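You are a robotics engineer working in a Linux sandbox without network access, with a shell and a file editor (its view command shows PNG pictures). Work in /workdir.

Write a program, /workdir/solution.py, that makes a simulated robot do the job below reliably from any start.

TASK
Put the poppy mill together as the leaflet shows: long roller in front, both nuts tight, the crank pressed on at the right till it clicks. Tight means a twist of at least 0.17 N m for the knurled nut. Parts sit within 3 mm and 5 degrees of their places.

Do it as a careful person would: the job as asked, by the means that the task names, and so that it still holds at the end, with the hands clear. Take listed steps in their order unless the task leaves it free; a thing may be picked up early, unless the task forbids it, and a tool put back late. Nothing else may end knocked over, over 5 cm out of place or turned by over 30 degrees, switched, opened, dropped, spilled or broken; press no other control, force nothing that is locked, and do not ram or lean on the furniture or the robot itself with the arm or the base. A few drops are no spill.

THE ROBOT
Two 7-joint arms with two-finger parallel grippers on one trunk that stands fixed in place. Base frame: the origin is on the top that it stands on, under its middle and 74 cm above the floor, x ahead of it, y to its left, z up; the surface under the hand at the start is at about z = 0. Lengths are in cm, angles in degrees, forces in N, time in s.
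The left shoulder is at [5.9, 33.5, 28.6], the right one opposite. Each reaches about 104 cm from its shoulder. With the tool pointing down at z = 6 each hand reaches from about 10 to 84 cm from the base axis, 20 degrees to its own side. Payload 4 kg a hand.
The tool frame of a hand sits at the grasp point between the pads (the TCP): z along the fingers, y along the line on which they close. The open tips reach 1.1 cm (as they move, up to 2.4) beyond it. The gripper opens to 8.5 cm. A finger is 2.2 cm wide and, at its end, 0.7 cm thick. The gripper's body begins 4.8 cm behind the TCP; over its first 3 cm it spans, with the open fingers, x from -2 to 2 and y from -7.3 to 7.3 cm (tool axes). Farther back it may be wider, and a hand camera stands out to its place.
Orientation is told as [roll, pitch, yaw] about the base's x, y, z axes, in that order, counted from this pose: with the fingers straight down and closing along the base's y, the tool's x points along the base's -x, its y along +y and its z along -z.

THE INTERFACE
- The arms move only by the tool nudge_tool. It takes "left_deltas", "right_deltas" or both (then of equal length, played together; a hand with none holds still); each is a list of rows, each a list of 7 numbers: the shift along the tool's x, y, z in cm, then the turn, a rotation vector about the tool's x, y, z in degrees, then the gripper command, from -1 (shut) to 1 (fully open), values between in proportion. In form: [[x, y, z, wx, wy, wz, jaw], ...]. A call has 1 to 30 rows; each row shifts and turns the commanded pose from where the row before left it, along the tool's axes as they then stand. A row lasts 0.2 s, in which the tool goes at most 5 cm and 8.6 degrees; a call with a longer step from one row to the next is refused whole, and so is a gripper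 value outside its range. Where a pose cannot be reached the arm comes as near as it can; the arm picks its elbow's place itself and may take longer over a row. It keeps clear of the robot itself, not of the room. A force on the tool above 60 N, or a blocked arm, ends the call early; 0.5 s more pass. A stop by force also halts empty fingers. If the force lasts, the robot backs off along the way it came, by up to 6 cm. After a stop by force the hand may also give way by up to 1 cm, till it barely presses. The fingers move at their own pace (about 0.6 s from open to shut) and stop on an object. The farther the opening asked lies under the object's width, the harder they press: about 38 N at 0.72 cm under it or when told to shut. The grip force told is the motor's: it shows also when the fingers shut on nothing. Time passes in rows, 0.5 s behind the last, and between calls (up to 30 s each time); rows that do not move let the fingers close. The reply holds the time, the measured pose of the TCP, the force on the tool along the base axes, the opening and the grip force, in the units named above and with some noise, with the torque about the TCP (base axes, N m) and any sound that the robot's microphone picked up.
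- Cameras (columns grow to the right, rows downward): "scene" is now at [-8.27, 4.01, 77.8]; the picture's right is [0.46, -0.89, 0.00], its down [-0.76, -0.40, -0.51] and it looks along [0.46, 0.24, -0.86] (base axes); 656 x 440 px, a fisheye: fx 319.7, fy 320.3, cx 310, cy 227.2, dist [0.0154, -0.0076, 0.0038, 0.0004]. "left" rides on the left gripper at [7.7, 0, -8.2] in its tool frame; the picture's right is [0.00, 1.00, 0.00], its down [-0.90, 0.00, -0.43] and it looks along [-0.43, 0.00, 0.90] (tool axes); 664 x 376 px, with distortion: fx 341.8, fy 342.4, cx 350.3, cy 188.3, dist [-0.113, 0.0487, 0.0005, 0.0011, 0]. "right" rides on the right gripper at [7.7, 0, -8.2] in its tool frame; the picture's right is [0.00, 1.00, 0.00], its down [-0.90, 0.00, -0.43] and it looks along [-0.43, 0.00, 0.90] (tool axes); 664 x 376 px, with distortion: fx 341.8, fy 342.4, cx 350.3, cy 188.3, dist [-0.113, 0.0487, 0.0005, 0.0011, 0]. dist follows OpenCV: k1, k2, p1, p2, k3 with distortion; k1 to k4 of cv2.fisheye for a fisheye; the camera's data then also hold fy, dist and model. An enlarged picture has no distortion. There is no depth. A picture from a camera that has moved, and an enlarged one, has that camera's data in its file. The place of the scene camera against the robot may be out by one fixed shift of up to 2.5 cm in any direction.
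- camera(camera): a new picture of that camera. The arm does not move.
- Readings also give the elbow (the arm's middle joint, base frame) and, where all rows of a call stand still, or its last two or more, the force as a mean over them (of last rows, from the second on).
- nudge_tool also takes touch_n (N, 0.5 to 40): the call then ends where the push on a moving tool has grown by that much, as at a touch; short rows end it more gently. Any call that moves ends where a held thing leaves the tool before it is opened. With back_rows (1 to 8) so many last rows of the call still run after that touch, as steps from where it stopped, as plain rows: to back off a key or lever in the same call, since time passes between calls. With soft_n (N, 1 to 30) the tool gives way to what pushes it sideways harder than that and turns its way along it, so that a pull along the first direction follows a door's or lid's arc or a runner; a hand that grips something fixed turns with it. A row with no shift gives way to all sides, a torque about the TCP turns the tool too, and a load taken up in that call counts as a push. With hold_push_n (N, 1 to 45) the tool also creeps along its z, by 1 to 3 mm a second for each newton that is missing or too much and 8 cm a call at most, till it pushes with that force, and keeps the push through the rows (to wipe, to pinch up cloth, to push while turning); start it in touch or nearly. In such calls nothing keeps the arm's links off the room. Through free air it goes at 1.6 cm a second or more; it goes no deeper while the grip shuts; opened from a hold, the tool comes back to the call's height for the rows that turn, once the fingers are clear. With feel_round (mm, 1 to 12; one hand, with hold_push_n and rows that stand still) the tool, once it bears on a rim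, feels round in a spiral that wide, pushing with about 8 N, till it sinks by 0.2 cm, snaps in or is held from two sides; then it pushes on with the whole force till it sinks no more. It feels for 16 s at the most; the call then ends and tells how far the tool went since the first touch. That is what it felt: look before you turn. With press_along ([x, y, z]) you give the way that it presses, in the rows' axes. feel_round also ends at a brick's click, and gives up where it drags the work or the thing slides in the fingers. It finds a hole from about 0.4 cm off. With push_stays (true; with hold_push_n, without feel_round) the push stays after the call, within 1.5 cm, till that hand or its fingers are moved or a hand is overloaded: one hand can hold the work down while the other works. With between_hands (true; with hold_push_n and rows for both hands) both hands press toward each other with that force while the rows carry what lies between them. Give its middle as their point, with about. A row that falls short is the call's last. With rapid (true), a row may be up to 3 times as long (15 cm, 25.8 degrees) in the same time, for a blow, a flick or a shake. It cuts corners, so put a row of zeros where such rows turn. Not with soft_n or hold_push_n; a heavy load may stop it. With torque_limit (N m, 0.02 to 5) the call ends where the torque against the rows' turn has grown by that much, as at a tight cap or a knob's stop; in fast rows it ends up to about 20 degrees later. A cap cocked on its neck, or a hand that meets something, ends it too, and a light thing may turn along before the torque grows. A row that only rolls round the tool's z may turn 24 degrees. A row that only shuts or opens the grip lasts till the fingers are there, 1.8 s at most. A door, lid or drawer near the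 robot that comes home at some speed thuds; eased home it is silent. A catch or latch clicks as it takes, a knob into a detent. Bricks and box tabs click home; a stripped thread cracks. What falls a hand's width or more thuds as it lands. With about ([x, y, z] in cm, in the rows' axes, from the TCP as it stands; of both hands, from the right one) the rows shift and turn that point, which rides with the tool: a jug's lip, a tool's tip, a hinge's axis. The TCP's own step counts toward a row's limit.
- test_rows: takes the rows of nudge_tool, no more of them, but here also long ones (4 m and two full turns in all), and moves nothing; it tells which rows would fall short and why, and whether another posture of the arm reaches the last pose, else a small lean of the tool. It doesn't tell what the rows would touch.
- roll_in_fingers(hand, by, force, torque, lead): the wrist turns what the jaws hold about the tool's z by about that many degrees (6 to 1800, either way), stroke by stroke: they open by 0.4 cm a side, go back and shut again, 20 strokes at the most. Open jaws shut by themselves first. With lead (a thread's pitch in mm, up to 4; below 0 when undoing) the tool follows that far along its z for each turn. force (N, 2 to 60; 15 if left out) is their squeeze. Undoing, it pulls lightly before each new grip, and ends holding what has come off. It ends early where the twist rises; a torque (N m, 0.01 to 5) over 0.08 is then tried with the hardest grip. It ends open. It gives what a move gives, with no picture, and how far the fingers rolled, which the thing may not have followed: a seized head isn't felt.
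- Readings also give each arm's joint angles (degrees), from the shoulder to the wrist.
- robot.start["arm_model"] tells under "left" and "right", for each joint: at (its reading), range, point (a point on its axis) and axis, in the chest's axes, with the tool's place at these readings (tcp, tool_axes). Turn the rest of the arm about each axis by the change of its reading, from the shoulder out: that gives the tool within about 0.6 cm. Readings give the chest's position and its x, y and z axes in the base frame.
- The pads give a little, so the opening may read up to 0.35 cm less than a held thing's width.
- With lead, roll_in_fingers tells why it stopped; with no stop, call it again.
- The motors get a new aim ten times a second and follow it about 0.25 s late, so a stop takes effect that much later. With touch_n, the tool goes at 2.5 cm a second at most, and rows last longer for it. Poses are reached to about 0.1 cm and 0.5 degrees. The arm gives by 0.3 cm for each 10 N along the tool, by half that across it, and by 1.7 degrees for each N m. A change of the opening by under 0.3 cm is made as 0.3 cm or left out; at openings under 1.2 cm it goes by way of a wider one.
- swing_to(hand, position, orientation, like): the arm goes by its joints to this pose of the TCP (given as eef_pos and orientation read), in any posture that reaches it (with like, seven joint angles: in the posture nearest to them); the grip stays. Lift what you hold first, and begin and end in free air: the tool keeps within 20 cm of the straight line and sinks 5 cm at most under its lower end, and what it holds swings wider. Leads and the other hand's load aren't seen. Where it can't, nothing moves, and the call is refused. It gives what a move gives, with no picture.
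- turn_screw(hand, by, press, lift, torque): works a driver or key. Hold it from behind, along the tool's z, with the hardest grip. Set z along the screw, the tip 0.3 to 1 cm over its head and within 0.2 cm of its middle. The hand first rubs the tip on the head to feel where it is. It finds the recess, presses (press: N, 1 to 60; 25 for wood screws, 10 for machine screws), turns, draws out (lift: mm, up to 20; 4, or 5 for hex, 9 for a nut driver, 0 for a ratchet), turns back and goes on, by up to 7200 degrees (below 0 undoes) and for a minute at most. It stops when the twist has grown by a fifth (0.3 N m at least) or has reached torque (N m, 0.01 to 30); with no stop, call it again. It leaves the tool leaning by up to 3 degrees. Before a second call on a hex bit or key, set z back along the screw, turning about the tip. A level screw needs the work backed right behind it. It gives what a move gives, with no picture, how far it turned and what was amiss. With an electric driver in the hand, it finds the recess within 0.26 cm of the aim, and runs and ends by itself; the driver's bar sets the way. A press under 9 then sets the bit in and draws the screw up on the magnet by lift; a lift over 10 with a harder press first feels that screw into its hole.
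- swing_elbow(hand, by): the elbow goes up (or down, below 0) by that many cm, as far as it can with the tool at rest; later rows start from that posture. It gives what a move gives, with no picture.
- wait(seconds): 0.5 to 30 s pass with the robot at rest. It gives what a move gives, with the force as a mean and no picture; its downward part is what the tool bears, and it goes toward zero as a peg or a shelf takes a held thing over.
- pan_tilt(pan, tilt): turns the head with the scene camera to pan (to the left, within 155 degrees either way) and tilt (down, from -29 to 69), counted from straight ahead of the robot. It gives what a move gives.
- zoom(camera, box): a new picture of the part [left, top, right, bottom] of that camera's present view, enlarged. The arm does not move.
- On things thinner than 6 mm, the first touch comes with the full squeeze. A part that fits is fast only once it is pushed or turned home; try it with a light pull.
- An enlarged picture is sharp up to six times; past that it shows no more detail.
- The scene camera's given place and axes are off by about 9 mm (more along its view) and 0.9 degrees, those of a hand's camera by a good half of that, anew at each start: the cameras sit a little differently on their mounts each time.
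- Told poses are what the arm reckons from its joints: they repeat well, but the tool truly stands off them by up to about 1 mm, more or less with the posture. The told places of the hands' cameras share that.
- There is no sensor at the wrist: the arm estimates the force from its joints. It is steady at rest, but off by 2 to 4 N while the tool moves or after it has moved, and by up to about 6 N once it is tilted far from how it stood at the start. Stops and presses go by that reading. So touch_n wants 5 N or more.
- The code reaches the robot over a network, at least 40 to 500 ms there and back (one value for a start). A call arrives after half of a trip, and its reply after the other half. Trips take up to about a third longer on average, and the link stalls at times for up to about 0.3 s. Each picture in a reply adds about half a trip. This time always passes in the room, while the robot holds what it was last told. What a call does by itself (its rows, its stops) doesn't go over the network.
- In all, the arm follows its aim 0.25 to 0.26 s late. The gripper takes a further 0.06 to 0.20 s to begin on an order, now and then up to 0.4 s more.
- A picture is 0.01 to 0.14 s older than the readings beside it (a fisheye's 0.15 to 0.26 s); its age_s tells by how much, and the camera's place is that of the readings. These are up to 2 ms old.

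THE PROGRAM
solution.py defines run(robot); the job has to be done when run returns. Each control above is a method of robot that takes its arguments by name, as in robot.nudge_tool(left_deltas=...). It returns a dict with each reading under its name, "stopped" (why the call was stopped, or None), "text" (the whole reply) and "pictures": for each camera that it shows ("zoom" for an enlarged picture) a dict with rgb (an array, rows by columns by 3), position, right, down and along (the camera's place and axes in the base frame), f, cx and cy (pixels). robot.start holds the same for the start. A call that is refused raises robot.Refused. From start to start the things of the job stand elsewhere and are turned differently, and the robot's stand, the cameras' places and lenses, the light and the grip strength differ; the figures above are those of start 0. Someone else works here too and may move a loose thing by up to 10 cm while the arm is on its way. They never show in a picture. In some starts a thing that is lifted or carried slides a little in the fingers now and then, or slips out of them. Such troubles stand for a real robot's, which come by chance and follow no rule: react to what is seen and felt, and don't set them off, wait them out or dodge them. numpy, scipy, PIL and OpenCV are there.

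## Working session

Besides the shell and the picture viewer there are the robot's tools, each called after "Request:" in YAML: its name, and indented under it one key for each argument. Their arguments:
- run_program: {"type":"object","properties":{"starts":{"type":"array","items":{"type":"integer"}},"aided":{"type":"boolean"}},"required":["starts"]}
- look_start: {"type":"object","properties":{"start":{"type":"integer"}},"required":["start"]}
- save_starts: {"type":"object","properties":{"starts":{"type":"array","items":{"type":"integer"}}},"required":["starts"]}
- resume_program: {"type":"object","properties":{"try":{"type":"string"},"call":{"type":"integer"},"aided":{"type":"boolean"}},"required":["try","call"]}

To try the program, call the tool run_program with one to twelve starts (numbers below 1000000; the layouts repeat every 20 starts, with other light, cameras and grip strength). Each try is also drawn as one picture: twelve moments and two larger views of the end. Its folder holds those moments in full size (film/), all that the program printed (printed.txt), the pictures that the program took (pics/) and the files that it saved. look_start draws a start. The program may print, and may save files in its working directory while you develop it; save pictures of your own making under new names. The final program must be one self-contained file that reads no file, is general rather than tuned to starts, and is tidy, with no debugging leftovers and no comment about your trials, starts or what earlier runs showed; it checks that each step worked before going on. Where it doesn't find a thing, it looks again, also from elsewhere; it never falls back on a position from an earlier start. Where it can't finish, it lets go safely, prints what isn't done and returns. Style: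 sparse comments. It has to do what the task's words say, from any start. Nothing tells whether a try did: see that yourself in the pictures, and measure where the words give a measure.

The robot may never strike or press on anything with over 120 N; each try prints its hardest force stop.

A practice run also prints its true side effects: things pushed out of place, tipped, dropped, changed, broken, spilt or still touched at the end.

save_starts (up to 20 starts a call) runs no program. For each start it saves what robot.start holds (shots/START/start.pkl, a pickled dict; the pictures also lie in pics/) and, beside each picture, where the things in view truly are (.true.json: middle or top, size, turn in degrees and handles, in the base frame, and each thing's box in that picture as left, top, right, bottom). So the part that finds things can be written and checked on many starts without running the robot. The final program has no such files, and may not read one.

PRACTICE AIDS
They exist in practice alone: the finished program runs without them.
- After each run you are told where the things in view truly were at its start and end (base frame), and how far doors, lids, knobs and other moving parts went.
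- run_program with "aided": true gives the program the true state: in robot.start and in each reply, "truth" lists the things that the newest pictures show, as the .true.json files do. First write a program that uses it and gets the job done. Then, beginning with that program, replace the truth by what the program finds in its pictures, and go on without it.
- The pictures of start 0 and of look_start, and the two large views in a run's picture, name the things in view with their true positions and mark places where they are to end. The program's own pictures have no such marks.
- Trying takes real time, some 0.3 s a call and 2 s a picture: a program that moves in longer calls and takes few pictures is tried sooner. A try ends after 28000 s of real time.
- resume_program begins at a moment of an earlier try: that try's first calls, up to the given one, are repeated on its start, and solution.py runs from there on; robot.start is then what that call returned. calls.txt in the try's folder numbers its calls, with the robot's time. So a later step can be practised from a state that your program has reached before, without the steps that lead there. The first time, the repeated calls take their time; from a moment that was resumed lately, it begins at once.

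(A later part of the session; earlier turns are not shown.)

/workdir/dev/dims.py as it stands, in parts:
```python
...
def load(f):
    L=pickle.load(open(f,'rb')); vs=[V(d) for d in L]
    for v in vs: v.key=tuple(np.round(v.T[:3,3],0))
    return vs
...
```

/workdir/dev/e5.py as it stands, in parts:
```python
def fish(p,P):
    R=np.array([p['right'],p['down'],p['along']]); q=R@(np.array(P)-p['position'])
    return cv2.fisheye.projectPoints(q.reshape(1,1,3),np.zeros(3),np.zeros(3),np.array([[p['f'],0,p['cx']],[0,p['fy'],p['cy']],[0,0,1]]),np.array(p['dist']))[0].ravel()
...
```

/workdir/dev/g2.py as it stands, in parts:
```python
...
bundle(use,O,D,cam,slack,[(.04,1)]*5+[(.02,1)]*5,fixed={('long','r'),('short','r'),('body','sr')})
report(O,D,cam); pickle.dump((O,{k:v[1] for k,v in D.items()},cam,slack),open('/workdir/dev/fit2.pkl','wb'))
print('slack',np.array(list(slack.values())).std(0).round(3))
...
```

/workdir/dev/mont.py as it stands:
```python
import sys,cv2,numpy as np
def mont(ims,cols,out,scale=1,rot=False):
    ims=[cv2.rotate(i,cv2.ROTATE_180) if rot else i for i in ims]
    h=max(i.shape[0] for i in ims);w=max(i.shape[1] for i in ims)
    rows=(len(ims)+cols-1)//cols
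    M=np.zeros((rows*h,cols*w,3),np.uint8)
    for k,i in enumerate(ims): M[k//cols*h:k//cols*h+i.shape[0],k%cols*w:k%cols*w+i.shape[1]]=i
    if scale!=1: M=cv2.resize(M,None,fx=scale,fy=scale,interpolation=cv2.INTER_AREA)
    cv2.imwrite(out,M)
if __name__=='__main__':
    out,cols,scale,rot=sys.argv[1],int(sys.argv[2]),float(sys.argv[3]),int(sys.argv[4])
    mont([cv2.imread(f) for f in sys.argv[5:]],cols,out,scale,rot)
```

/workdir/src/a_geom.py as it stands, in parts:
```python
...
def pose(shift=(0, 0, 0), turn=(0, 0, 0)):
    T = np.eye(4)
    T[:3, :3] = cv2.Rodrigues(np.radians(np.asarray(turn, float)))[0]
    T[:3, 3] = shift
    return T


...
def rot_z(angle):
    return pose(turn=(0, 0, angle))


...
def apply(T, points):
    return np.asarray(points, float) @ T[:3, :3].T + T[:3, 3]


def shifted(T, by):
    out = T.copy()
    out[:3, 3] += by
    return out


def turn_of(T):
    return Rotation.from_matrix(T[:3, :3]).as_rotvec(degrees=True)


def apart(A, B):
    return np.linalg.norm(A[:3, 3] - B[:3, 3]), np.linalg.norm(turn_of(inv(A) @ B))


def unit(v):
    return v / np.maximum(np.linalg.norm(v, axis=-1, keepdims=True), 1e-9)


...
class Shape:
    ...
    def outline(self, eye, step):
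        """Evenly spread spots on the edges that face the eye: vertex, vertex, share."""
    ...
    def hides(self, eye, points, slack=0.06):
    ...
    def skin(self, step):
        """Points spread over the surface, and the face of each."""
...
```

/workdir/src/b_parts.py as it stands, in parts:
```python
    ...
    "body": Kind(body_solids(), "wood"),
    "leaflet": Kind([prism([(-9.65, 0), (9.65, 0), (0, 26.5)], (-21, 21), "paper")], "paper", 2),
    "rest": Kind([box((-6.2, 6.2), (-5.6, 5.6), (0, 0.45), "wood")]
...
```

View /tmp/m.png

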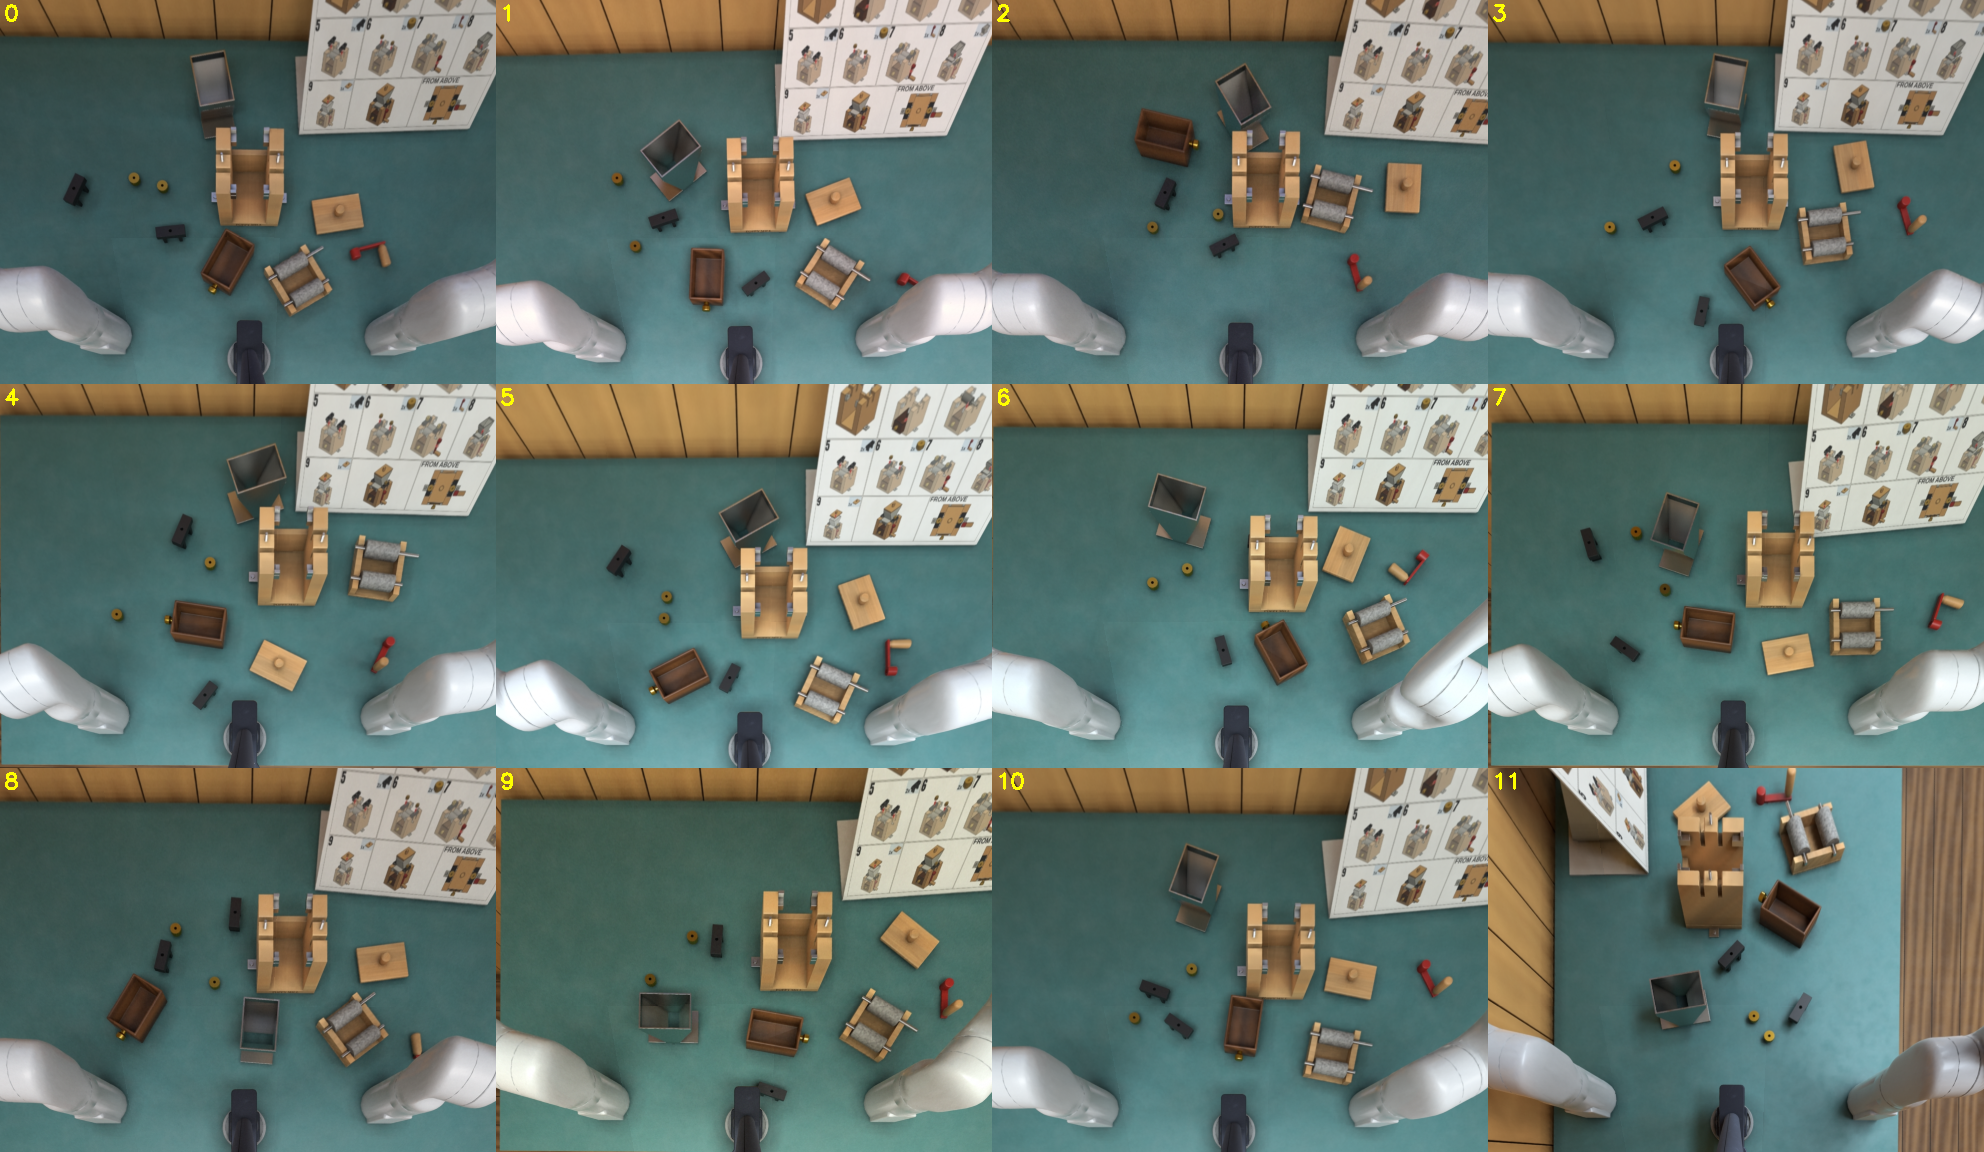

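View /tmp/m2.png

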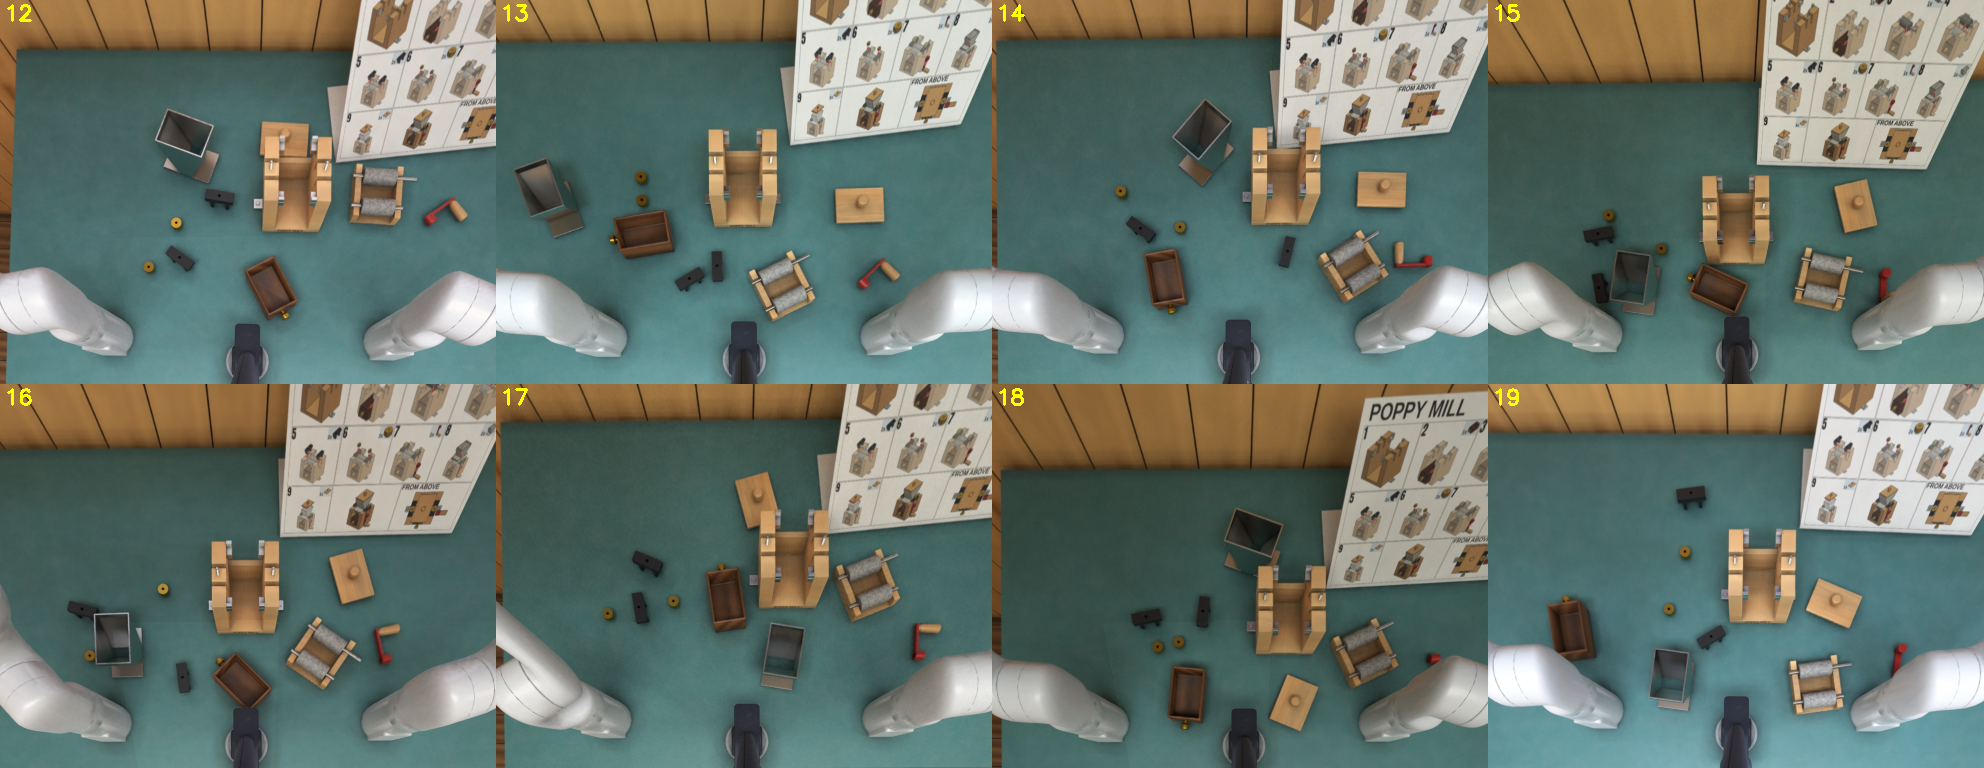

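```bash
cd /workdir; cat > src/c_vision.py <<'E'


# ---------------------------------------------------------------- pictures

# Brightness, redness and blueness against the table's, as logarithms: least and most.
COLOURS = {
    "table": ((-0.9, 0.6), (-0.12, 0.14), (-0.08, 0.07)),
    "wood": ((-0.9, 0.7), (0.42, 0.78), (-0.5, -0.17)),
    "walnut": ((-1.7, 0.1), (0.37, 0.85), (-0.43, -0.03)),
    "brass": ((-1.2, 0.6), (0.15, 0.8), (-1.3, -0.45)),
    "black": ((-1.8, -0.1), (0.12, 0.45), (-0.1, 0.1)),
    "red": ((-1.3, 0.3), (0.9, 1.7), (-0.18, 0.05)),
    "stone": ((-0.7, 0.7), (0.27, 0.54), (-0.2, 0.03)),
    "paper": ((-0.3, 1.0), (0.23, 0.5), (-0.2, 0.03)),
    "steel": ((-1.5, 0.9), (0.0, 0.55), (-0.24, 0.05)),
}
ON_TABLE = (1, 1, 0.05, 0.01, 0.01, 8)


class Guess:
    """A pose, and by how much it may be off along and about its parent's axes."""

    def __init__(self, T, spread):
        self.T, self.prior, self.spread = T.copy(), T.copy(), np.array(spread, float)

    def offset(self):
        return np.r_[self.T[:3, 3] - self.prior[:3, 3], turn_of(self.T @ inv(self.prior))]

    def move(self, step):
        self.T = pose(self.T[:3, 3] + step[:3], step[3:]) @ at(*-self.T[:3, 3]) @ self.T


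class Camera:
    def __init__(self, name, spread):
        self.name, self.fix, self.table = name, Guess(np.eye(4), spread), None


def told_pose(picture):
    T = at(*picture["position"])
    T[:3, :3] = Rotation.from_matrix(np.array([picture[k] for k in ("right", "down", "along")]).T).as_matrix()
    return T


def lookup(image, uv):
    uv = np.ascontiguousarray(uv, np.float32)
    return cv2.remap(image, uv, None, cv2.INTER_LINEAR, borderMode=cv2.BORDER_REPLICATE)


class View:
    def __init__(self, picture, camera, tool=None, fingers=None):
        self.rgb, self.camera, self.tool, self.told = picture["rgb"], camera, tool, told_pose(picture)
        self.f, self.centre = picture["f"], np.array([picture["cx"], picture["cy"]])
        self.own = [(fingers, tool)] if fingers else []
        self.log, self.maps = np.log(self.rgb.astype(np.float32) + 12), {}
        sparse = self.log[::5, ::5].reshape(-1, 3)
        green = (sparse[:, 1] > sparse[:, 0] + 0.14) & (sparse[:, 2] > sparse[:, 0] + 0.05)
        if green.mean() > 0.2 or camera.table is None:
            camera.table = np.median(sparse[green] if green.any() else sparse, axis=0)
        self.table = camera.table

    @property
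    def T(self):
        return self.told @ self.camera.fix.T

    def pixels(self, q):
        return q[..., :2] / np.maximum(q[..., 2:], 0.1) * self.f + self.centre

    def project(self, points):
        return self.pixels(apply(inv(self.T), points))

    def holds(self, uv):
        return np.all((uv > 4) & (uv < np.array(self.rgb.shape[1::-1]) - 5), axis=-1)

    def smooth(self, sigma):
        if ("smooth", sigma) not in self.maps:
            self.maps["smooth", sigma] = cv2.GaussianBlur(self.log, (0, 0), sigma)
        return self.maps["smooth", sigma]

    def chance(self, colour):
        if "tint" not in self.maps:
            r, g, b = cv2.split(self.smooth(1.2) - self.table)
            self.maps["tint"] = (r + g + b) / 3, r - g, b - g
        if colour not in self.maps:
            off = sum((np.maximum(np.maximum(low - t, t - high), 0) / soft) ** 2
                      for t, (low, high), soft in zip(self.maps["tint"], COLOURS[colour], (0.2, 0.05, 0.04)))
            self.maps[colour] = np.exp(-off / 2)
        return self.maps[colour]

    def grain(self, sigma):
        """Cosine and sine of twice the edges' normal, spread out by sigma pixels."""
        if "grain" not in self.maps:
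            x, y = (cv2.Sobel(self.smooth(1.2), cv2.CV_32F, *d, scale=1 / 8) for d in ((1, 0), (0, 1)))
            xx, yy, xy = (x * x).sum(2), (y * y).sum(2), (x * y).sum(2)
            self.maps["grain"] = np.dstack([xx - yy, 2 * xy]) / (xx + yy + 0.03 ** 2)[..., None]
        spread = cv2.GaussianBlur(self.maps["grain"], (0, 0), sigma) * max(1, sigma / 1.5)
        return spread / np.maximum(np.hypot(spread[..., 0], spread[..., 1]), 1)[..., None]

    def sees(self, points, others):
        eye = self.T[:3, 3]
        seen = self.holds(self.project(points))
        for shape, T in others + self.own:
            if seen.any():
                seen[seen] = ~shape.hides(apply(inv(T), eye), apply(inv(T), points[seen]))
        return seen

    def edge_spots(self, shape, T, others, step):
        """Spots on the part's edges that are in sight and the edges' ways there, in its own frame."""
        a, b, share = shape.outline(apply(inv(T), self.T[:3, 3]), step)
        span = shape.verts[b] - shape.verts[a]
        spots = shape.verts[a] + span * share[:, None]
        seen = self.sees(apply(T, spots), [(shape, T)] + others)
        return spots[seen], unit(span[seen])

    def skin_spots(self, shape, T, others, step):
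        spots, faces = shape.skin(step)
        seen = self.sees(apply(T, spots), [(shape, T)] + others)
        rays = unit(apply(inv(T), self.T[:3, 3]) - spots[seen])
        weight = np.maximum(np.sum(rays * shape.normals[faces[seen]], 1), 1e-3)
        return spots[seen], shape.colours[faces[seen]], weight

    def normals(self, M, spots, ways):
        q = apply(M, spots)
        uv = self.pixels(q)
        along = unit(self.pixels(apply(M, spots + 0.01 * ways)) - uv)
        return q, uv, along[:, ::-1] * [1, -1]

    def edges_near(self, uv, normal, sigma):
        """How far along each normal the picture's edges lie, and how strong they are."""
        step = max(0.5, sigma / 4)
        offsets = np.arange(-np.ceil(3 * sigma / step) - 2, np.ceil(3 * sigma / step) + 3) * step
        blur = max(0.75, round(sigma / 2.5) / 2)
        lines = uv[:, None] + offsets[:, None] * normal[:, None]
        along = normal[:, None, ::-1] * [2, -2]
        profile = sum(lookup(self.smooth(blur), lines + k * along) for k in (-1, 0, 1)) / 3
        slope = np.linalg.norm(profile[:, 2:] - profile[:, :-2], axis=2) / (2 * step) * max(1, blur)
        left, mid, right = slope[:, :-2], slope[:, 1:-1], slope[:, 2:]
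        peak = (mid > left) & (mid >= right)
        where = offsets[2:-2] + step * peak * 0.5 * (left - right) / np.minimum(left - 2 * mid + right, -1e-9)
        return where, peak * mid * np.exp(-0.5 * (where / sigma) ** 2) ** 0.0


def adjust(terms, free, widths):
    """Moves the free guesses till the models' edges lie on the pictures'.
    A term is a view, a shape, its guess, whether the hand holds it, and what may hide it."""
    slot = {id(guess): np.arange(6 * k, 6 * k + 6) for k, guess in enumerate(free)}
    firm = np.concatenate([guess.spread ** -2.0 for guess in free])
    for width in widths:
        spots = [view.edge_spots(shape, (view.tool if held else np.eye(4)) @ guess.T, others, shape.radius / 25)
                 for view, shape, guess, held, others in terms]
        for _ in range(3):
            H, g = np.diag(firm), -firm * np.concatenate([guess.offset() for guess in free])
            for (view, _, guess, held, _), (P, ways) in zip(terms, spots):
                if len(P) < 8:
                    continue
                parent = inv(view.T) @ (view.tool if held else np.eye(4))
                q, uv, normal = view.normals(parent @ guess.T, P, ways)
                sigma = max(1.2, width * view.f / np.median(q[:, 2]))
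                where, slope = view.edges_near(uv, normal, sigma)
                pull = slope ** 2.5 / (slope ** 2 + 0.05 ** 2) * np.exp(-0.5 * (where / sigma) ** 2)
                total = pull.sum(1)
                miss = (pull * where).sum(1) / (total + 1e-9)
                weight = total / (total + 0.1) / (2 * sigma) ** 2
                G = np.c_[normal, -np.sum(normal * q[:, :2], 1) / q[:, 2]] * view.f / q[:, 2:]
                Gp = G @ parent[:3, :3]
                blocks = [(guess, np.c_[Gp, np.radians(np.cross(P @ guess.T[:3, :3].T, Gp))]),
                          (view.camera.fix, -np.c_[G, np.radians(np.cross(q, G))])]
                blocks = [(slot[id(owner)], J) for owner, J in blocks if id(owner) in slot]
                k, J = np.concatenate([b[0] for b in blocks]), np.hstack([b[1] for b in blocks])
                H[np.ix_(k, k)] += J.T @ (J * weight[:, None])
                g[k] += J.T @ (weight * miss)
            step = 1.4 * np.linalg.solve(H, g)
            for guess in free:
                guess.move(step[slot[id(guess)]])


def match(view, shape, T, others):
    """How well the picture shows the shape there, from 0 to 1, and the share of it that is in sight."""
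    P, ways = view.edge_spots(shape, T, others, shape.radius / 25)
    spots, colours, weight = view.skin_spots(shape, T, others, shape.radius / 12)
    if len(P) < 12 or len(spots) < 6:
        return 0.0, 0.0
    q, uv, normal = view.normals(inv(view.T) @ T, P, ways)
    sigma = max(1.2, 0.006 * shape.radius * view.f / np.median(q[:, 2]))
    where, slope = view.edges_near(uv, normal, sigma)
    edges = np.max(slope ** 2 / (slope ** 2 + 0.015 ** 2) * np.exp(-0.5 * (where / sigma) ** 2), axis=1).mean()
    uv = view.project(apply(T, spots))[None]
    tint = sum(np.sum((weight * lookup(view.chance(c), uv)[0])[colours == c]) for c in set(colours)) / weight.sum()
    whole = len(shape.outline(apply(inv(T), view.T[:3, 3]), shape.radius / 25)[0])
    bare = max(len(view.edge_spots(shape, T, [], shape.radius / 25)[0]), 0.4 * whole)
    return float(edges * tint), len(P) / bare


def cover_mask(view, others):
    mask = np.zeros(view.rgb.shape[:2], np.uint8)
    for shape, T in others + view.own:
        q = apply(inv(view.T) @ T, shape.verts)
        for tri in view.pixels(q)[shape.tris[(q[shape.tris, 2] > 1).all(1)]]:
            cv2.fillConvexPoly(mask, np.round(tri).astype(np.int32), 1)
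    return cv2.dilate(mask, np.ones((5, 5), np.uint8)) > 0


def search(view, kind, lies, area, others):
    """Likely poses of a part that lies on the table; area tells for points whether it may be there."""
    shape, C = kind.shape, view.T
    step = np.clip(shape.radius / 10, 0.35, 1.5)
    grid = np.stack(np.meshgrid(np.arange(-10, 100, step), np.arange(-75, 75, step), [0.0]), -1).reshape(-1, 3)
    grid = grid[area(grid)]
    middle = grid + [0, 0, apply(lies[0], shape.middle)[2]]
    uv = view.project(middle)
    inside = view.holds(uv)
    if not inside.any():
        return []
    grid, uv = grid[inside], uv[inside].astype(int)
    distance = np.median(apply(inv(C), middle[inside])[:, 2])
    scale, free = view.f / distance, ~cover_mask(view, others)
    tints = {c: view.chance(c) * free * (1 - (c == "steel") * view.chance("table")) for c in set(shape.colours)}
    side = int(shape.radius * scale) | 1
    grid = grid[cv2.blur(tints[kind.colour], (side, side))[uv[:, 1], uv[:, 0]] > 0.07]
    grain = view.grain(0.6 * step * scale) * free[..., None]
    tints = {c: np.where(free, t, np.float32(0.3)) for c, t in tints.items()}
    tiles = np.floor(grid[:, :2] / (distance / 4)) @ [1, 1000]
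    found = []
    for tile in np.unique(tiles):
        spots = grid[tiles == tile]
        centre = spots[np.argmin(np.linalg.norm(spots - spots.mean(0), axis=1))]
        moves = ((spots - centre) @ C[:3, :3])[:, None].astype(np.float32)
        for lie in lies:
            turns = kind.turns if abs(lie[2, 2]) > 0.99 else 1
            for yaw in np.arange(0, 360 / turns, 10 if turns < 10 else 360):
                T = at(*centre) @ rot_z(yaw) @ lie
                P, ways = view.edge_spots(shape, T, [], shape.radius / 6)
                S, colours, weight = view.skin_spots(shape, T, [], shape.radius / 6)
                if len(P) < 8 or len(S) < 4:
                    continue
                q, _, normal = view.normals(inv(C) @ T, P, ways)
                double = np.c_[normal[:, 0] ** 2 - normal[:, 1] ** 2, 2 * normal[:, 0] * normal[:, 1]]
                score = lookup(grain, view.pixels(q + moves)).reshape(len(spots), -1) @ double.ravel() / len(P)
                for c in set(colours):
                    mine = colours == c
                    q = apply(inv(C) @ T, S[mine])
                    score += 0.6 * lookup(tints[c], view.pixels(q + moves)) @ weight[mine] / weight.sum()
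                for _ in range(2):
                    k = np.argmax(score)
                    found.append((score[k], shifted(T, spots[k] - centre)))
                    score[np.linalg.norm(spots - spots[k], axis=1) < shape.radius] = -1
    best = []
    for score, T in sorted(found, key=lambda f: -f[0])[:200]:
        if len(best) < 7 and all(d > 3 * step or a > 25 for d, a in (apart(T, other) for other in best)):
            best.append(T)
    return best


def find(view, kind, lies, area, others, spread=ON_TABLE):
    """The best match of a part on the table: score, pose."""
    best = (0.0, None)
    step = np.clip(kind.shape.radius / 10, 0.35, 1.5)
    for T in search(view, kind, lies, area, others):
        guess = Guess(T, spread)
        adjust([(view, kind.shape, guess, False, others)], [guess], step * np.array([0.9, 0.45, 0.2]))
        score, share = match(view, kind.shape, guess.T, others)
        score *= min(1, share / 0.6)
        if score > best[0]:
            best = (score, guess.T)
    return best


def mosaic(raw, zooms, f=800.0, size=(1640, 1180), centre=(820, 640)):
    """One picture without distortion from the fisheye's and its enlarged parts."""
    lens = np.array([[raw["f"], 0, raw["cx"]], [0, raw["fy"], raw["cy"]], [0, 0, 1]])
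    flat = np.array([[f, 0, centre[0]], [0, f, centre[1]], [0, 0, 1]])
    rgb = cv2.fisheye.undistortImage(raw["rgb"], lens, np.array(raw["dist"]), Knew=flat, new_size=size)
    for zoom in zooms:
        k = f / zoom["f"]
        warp = np.array([[k, 0, centre[0] - k * zoom["cx"]], [0, k, centre[1] - k * zoom["cy"]]])
        cv2.warpAffine(zoom["rgb"], warp, size, rgb, cv2.INTER_LINEAR, cv2.BORDER_TRANSPARENT)
    return {**raw, "rgb": rgb, "f": f, "cx": centre[0], "cy": centre[1]}
E
sed -i 's/ \* np.exp(-0.5 \* (where \/ sigma) \*\* 2) \*\* 0.0//' src/c_vision.py
cat > dev/env.py <<'E'
import sys,glob,pickle,json,time
sys.path.insert(0,'/workdir/dev')
from mont import mont
for _f in sorted(glob.glob('/workdir/src/[a-z]_*.py')): exec(compile(open(_f).read(),_f,'exec'))
np.set_printoptions(precision=2,suppress=True,linewidth=200)
def draw(view,objs,im=None,col=(255,255,0),step=.1):
    if im is None: im=np.ascontiguousarray(view.rgb[:,:,::-1]).copy()
    for k,(sh,T) in enumerate(objs):
        P,_=view.edge_spots(sh,T,objs[:k]+objs[k+1:],step)
        for u in view.project(apply(T,P)): im[int(round(u[1])),int(round(u[0]))]=col
    return im
def yaw(T): return np.degrees(np.arctan2(T[1,0],T[0,0]))
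E
cat > dev/t1.py <<'E'
exec(open('/workdir/dev/env.py').read())
from scipy.spatial import Delaunay
def scene(s):
    L=pickle.load(open(glob.glob(f'/workdir/runs/0*_start{s}/log.pkl')[0],'rb'))
    cam=Camera('scene',[1.5]*3+[.7]*3)
    return View(mosaic(L[1],L[2:8]),cam),L
if __name__=='__main__':
  for s in map(int,sys.argv[1:]):
    v,L=scene(s)
    grid=np.stack(np.meshgrid(np.arange(-10,100,1.),np.arange(-75,75,1.),[0.]),-1).reshape(-1,3)
    uv=v.project(grid); t=cv2.erode(v.chance('table'),np.ones((7,7)))
    ok=v.holds(uv)&(lookup(t,uv[None])[0]>.6)
    hull=Delaunay(cv2.convexHull(grid[ok,:2].astype(np.float32))[:,0])
    area=lambda P: hull.find_simplex(P[:,:2])>=0
    known=[];txt=f'{s}: '
    for n in ('body','leaflet','scuttle','long roller','short roller','rest','cover','crank','hopper','keeper 1','keeper 2','nut 1','nut 2'):
        k=PARTS[n]; t0=time.time()
        lies=k.lies[:k.usual] if 'roller' not in n else [at(z=2.78)]
        sc,T=find(v,k,lies,area,known,(1,1,1,.01,.01,8))
        txt+=f'{n} {sc:.2f} ({time.time()-t0:.1f}s) '
        if T is not None and sc>.2: known.append((k.shape,T))
    print(txt,flush=True)
    cv2.imwrite(f'/tmp/s{s}.png',draw(v,known,step=.25))
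E
python3 dev/t1.py 100
```

```text
100: body 0.80 (2.9s) leaflet 0.62 (0.8s) scuttle 0.83 (1.8s) long roller 0.74 (1.2s) short roller 0.74 (0.8s) rest 0.78 (0.8s) cover 0.82 (0.6s) crank 0.79 (0.3s) hopper 0.80 (1.0s) keeper 1 0.90 (2.6s) keeper 2 0.87 (2.7s) nut 1 0.88 (0.2s) nut 2 0.87 (0.2s) 
```

View /tmp/s100.png

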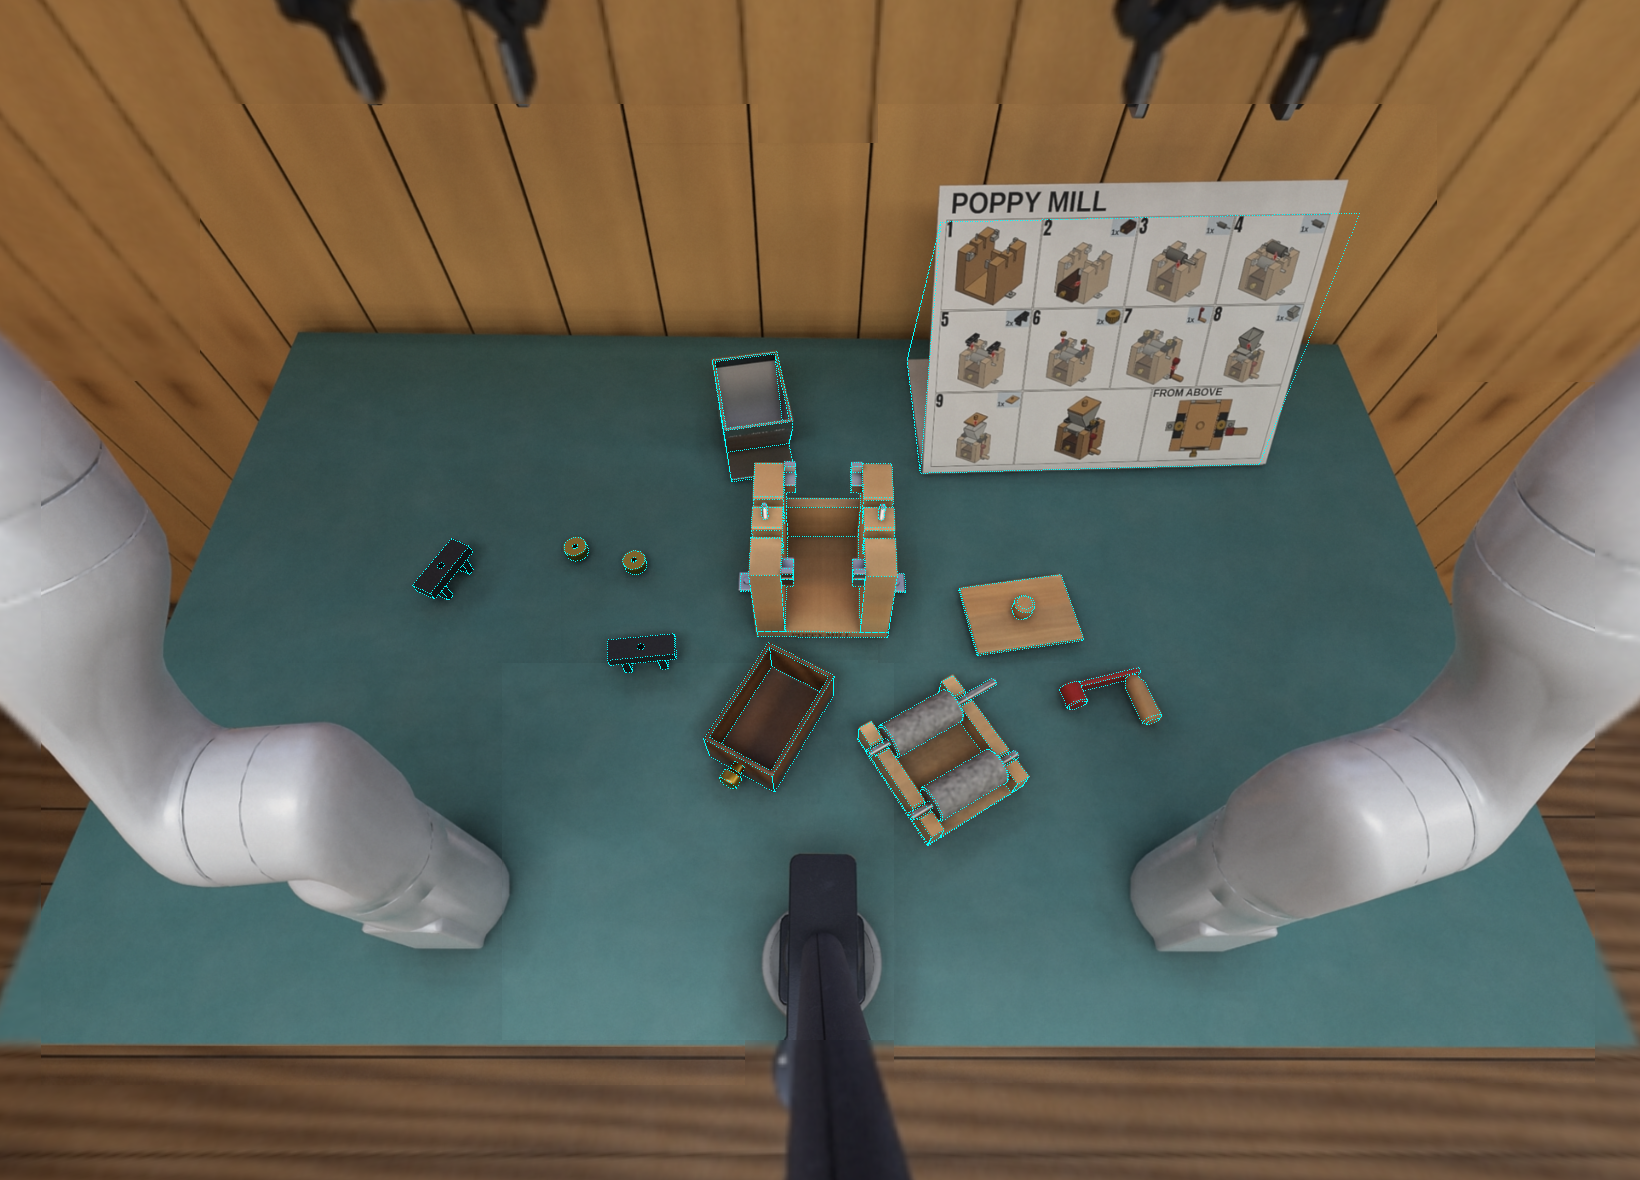

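```bash
cd /workdir; sed -i 's/(0, 26.5)\], (-21, 21), "paper")\], "paper", 2)/(3.85, 26.5)], (-21, 21), "paper")], "paper")/' src/b_parts.py; export OMP_NUM_THREADS=1 OPENBLAS_NUM_THREADS=1; (python3 dev/t1.py $(seq 100 109) > /tmp/a.txt &  python3 dev/t1.py $(seq 110 119) > /tmp/b.txt; wait); cat /tmp/a.txt /tmp/b.txt | sed 's/([0-9.]*s) //g'
```

```text
100: body 0.80 leaflet 0.52 scuttle 0.83 long roller 0.74 short roller 0.74 rest 0.78 cover 0.82 crank 0.79 hopper 0.80 keeper 1 0.90 keeper 2 0.87 nut 1 0.88 nut 2 0.87 
101: body 0.87 leaflet 0.59 scuttle 0.86 long roller 0.70 short roller 0.76 rest 0.83 cover 0.82 crank 0.17 hopper 0.78 keeper 1 0.95 keeper 2 0.80 nut 1 0.89 nut 2 0.82 
102: body 0.83 leaflet 0.73 scuttle 0.83 long roller 0.70 short roller 0.70 rest 0.81 cover 0.78 crank 0.72 hopper 0.80 keeper 1 0.89 keeper 2 0.88 nut 1 0.85 nut 2 0.81 
103: body 0.83 leaflet 0.63 scuttle 0.83 long roller 0.67 short roller 0.70 rest 0.75 cover 0.78 crank 0.76 hopper 0.82 keeper 1 0.93 keeper 2 0.82 nut 1 0.90 nut 2 0.85 
104: body 0.83 leaflet 0.51 scuttle 0.81 long roller 0.67 short roller 0.69 rest 0.77 cover 0.88 crank 0.74 hopper 0.72 keeper 1 0.88 keeper 2 0.85 nut 1 0.88 nut 2 0.86 
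105: body 0.83 leaflet 0.51 scuttle 0.87 long roller 0.69 short roller 0.68 rest 0.84 cover 0.80 crank 0.79 hopper 0.76 keeper 1 0.86 keeper 2 0.75 nut 1 0.83 nut 2 0.81 
106: body 0.83 leaflet 0.60 scuttle 0.88 long roller 0.73 short roller 0.77 rest 0.85 cover 0.90 crank 0.80 hopper 0.87 keeper 1 0.92 keeper 2 0.61 nut 1 0.88 nut 2 0.87 
107: body 0.86 leaflet 0.54 scuttle 0.89 long roller 0.69 short roller 0.67 rest 0.82 cover 0.89 crank 0.78 hopper 0.85 keeper 1 0.88 keeper 2 0.87 nut 1 0.86 nut 2 0.81 
108: body 0.81 leaflet 0.51 scuttle 0.81 long roller 0.74 short roller 0.73 rest 0.79 cover 0.79 crank 0.00 hopper 0.82 keeper 1 0.88 keeper 2 0.87 nut 1 0.91 nut 2 0.86 
109: body 0.85 leaflet 0.52 scuttle 0.84 long roller 0.69 short roller 0.69 rest 0.83 cover 0.93 crank 0.78 hopper 0.76 keeper 1 0.86 keeper 2 0.83 nut 1 0.91 nut 2 0.86 
110: body 0.82 leaflet 0.54 scuttle 0.82 long roller 0.70 short roller 0.74 rest 0.80 cover 0.81 crank 0.79 hopper 0.81 keeper 1 0.87 keeper 2 0.76 nut 1 0.86 nut 2 0.82 
111: body 0.82 leaflet 0.48 scuttle 0.81 long roller 0.78 short roller 0.71 rest 0.74 cover 0.81 crank 0.70 hopper 0.75 keeper 1 0.89 keeper 2 0.86 nut 1 0.77 nut 2 0.76 
112: body 0.77 leaflet 0.52 scuttle 0.86 long roller 0.69 short roller 0.76 rest 0.79 cover 0.87 crank 0.71 hopper 0.84 keeper 1 0.91 keeper 2 0.84 nut 1 0.87 nut 2 0.84 
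113: body 0.86 leaflet 0.49 scuttle 0.86 long roller 0.74 short roller 0.73 rest 0.83 cover 0.83 crank 0.80 hopper 0.85 keeper 1 0.91 keeper 2 0.90 nut 1 0.90 nut 2 0.87 
114: body 0.84 leaflet 0.60 scuttle 0.82 long roller 0.73 short roller 0.76 rest 0.82 cover 0.77 crank 0.80 hopper 0.83 keeper 1 0.96 keeper 2 0.79 nut 1 0.90 nut 2 0.85 
115: body 0.88 leaflet 0.67 scuttle 0.88 long roller 0.73 short roller 0.73 rest 0.80 cover 0.81 crank 0.52 hopper 0.88 keeper 1 0.91 keeper 2 0.87 nut 1 0.86 nut 2 0.83 
116: body 0.87 leaflet 0.58 scuttle 0.80 long roller 0.72 short roller 0.76 rest 0.84 cover 0.81 crank 0.83 hopper 0.83 keeper 1 0.91 keeper 2 0.83 nut 1 0.89 nut 2 0.81 
117: body 0.82 leaflet 0.60 scuttle 0.83 long roller 0.71 short roller 0.70 rest 0.73 cover 0.85 crank 0.81 hopper 0.83 keeper 1 0.89 keeper 2 0.79 nut 1 0.87 nut 2 0.86 
118: body 0.85 leaflet 0.53 scuttle 0.84 long roller 0.73 short roller 0.75 rest 0.80 cover 0.91 crank 0.21 hopper 0.82 keeper 1 0.88 keeper 2 0.82 nut 1 0.82 nut 2 0.81 
119: body 0.82 leaflet 0.60 scuttle 0.83 long roller 0.71 short roller 0.75 rest 0.83 cover 0.79 crank 0.32 hopper 0.76 keeper 1 0.90 keeper 2 0.88 nut 1 0.88 nut 2 0.83 
```

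```bash
cd /workdir; cat > /tmp/v.py <<'E'
import sys,cv2,numpy as np
sys.path.insert(0,'/workdir/dev')
from mont import mont
mont([cv2.imread(f'/tmp/s{s}.png')[120:980,330:1450] for s in (106,111,115,119)],2,'/tmp/m.png',.85)
E
python3 /tmp/v.py
```

```text
(no output)
```

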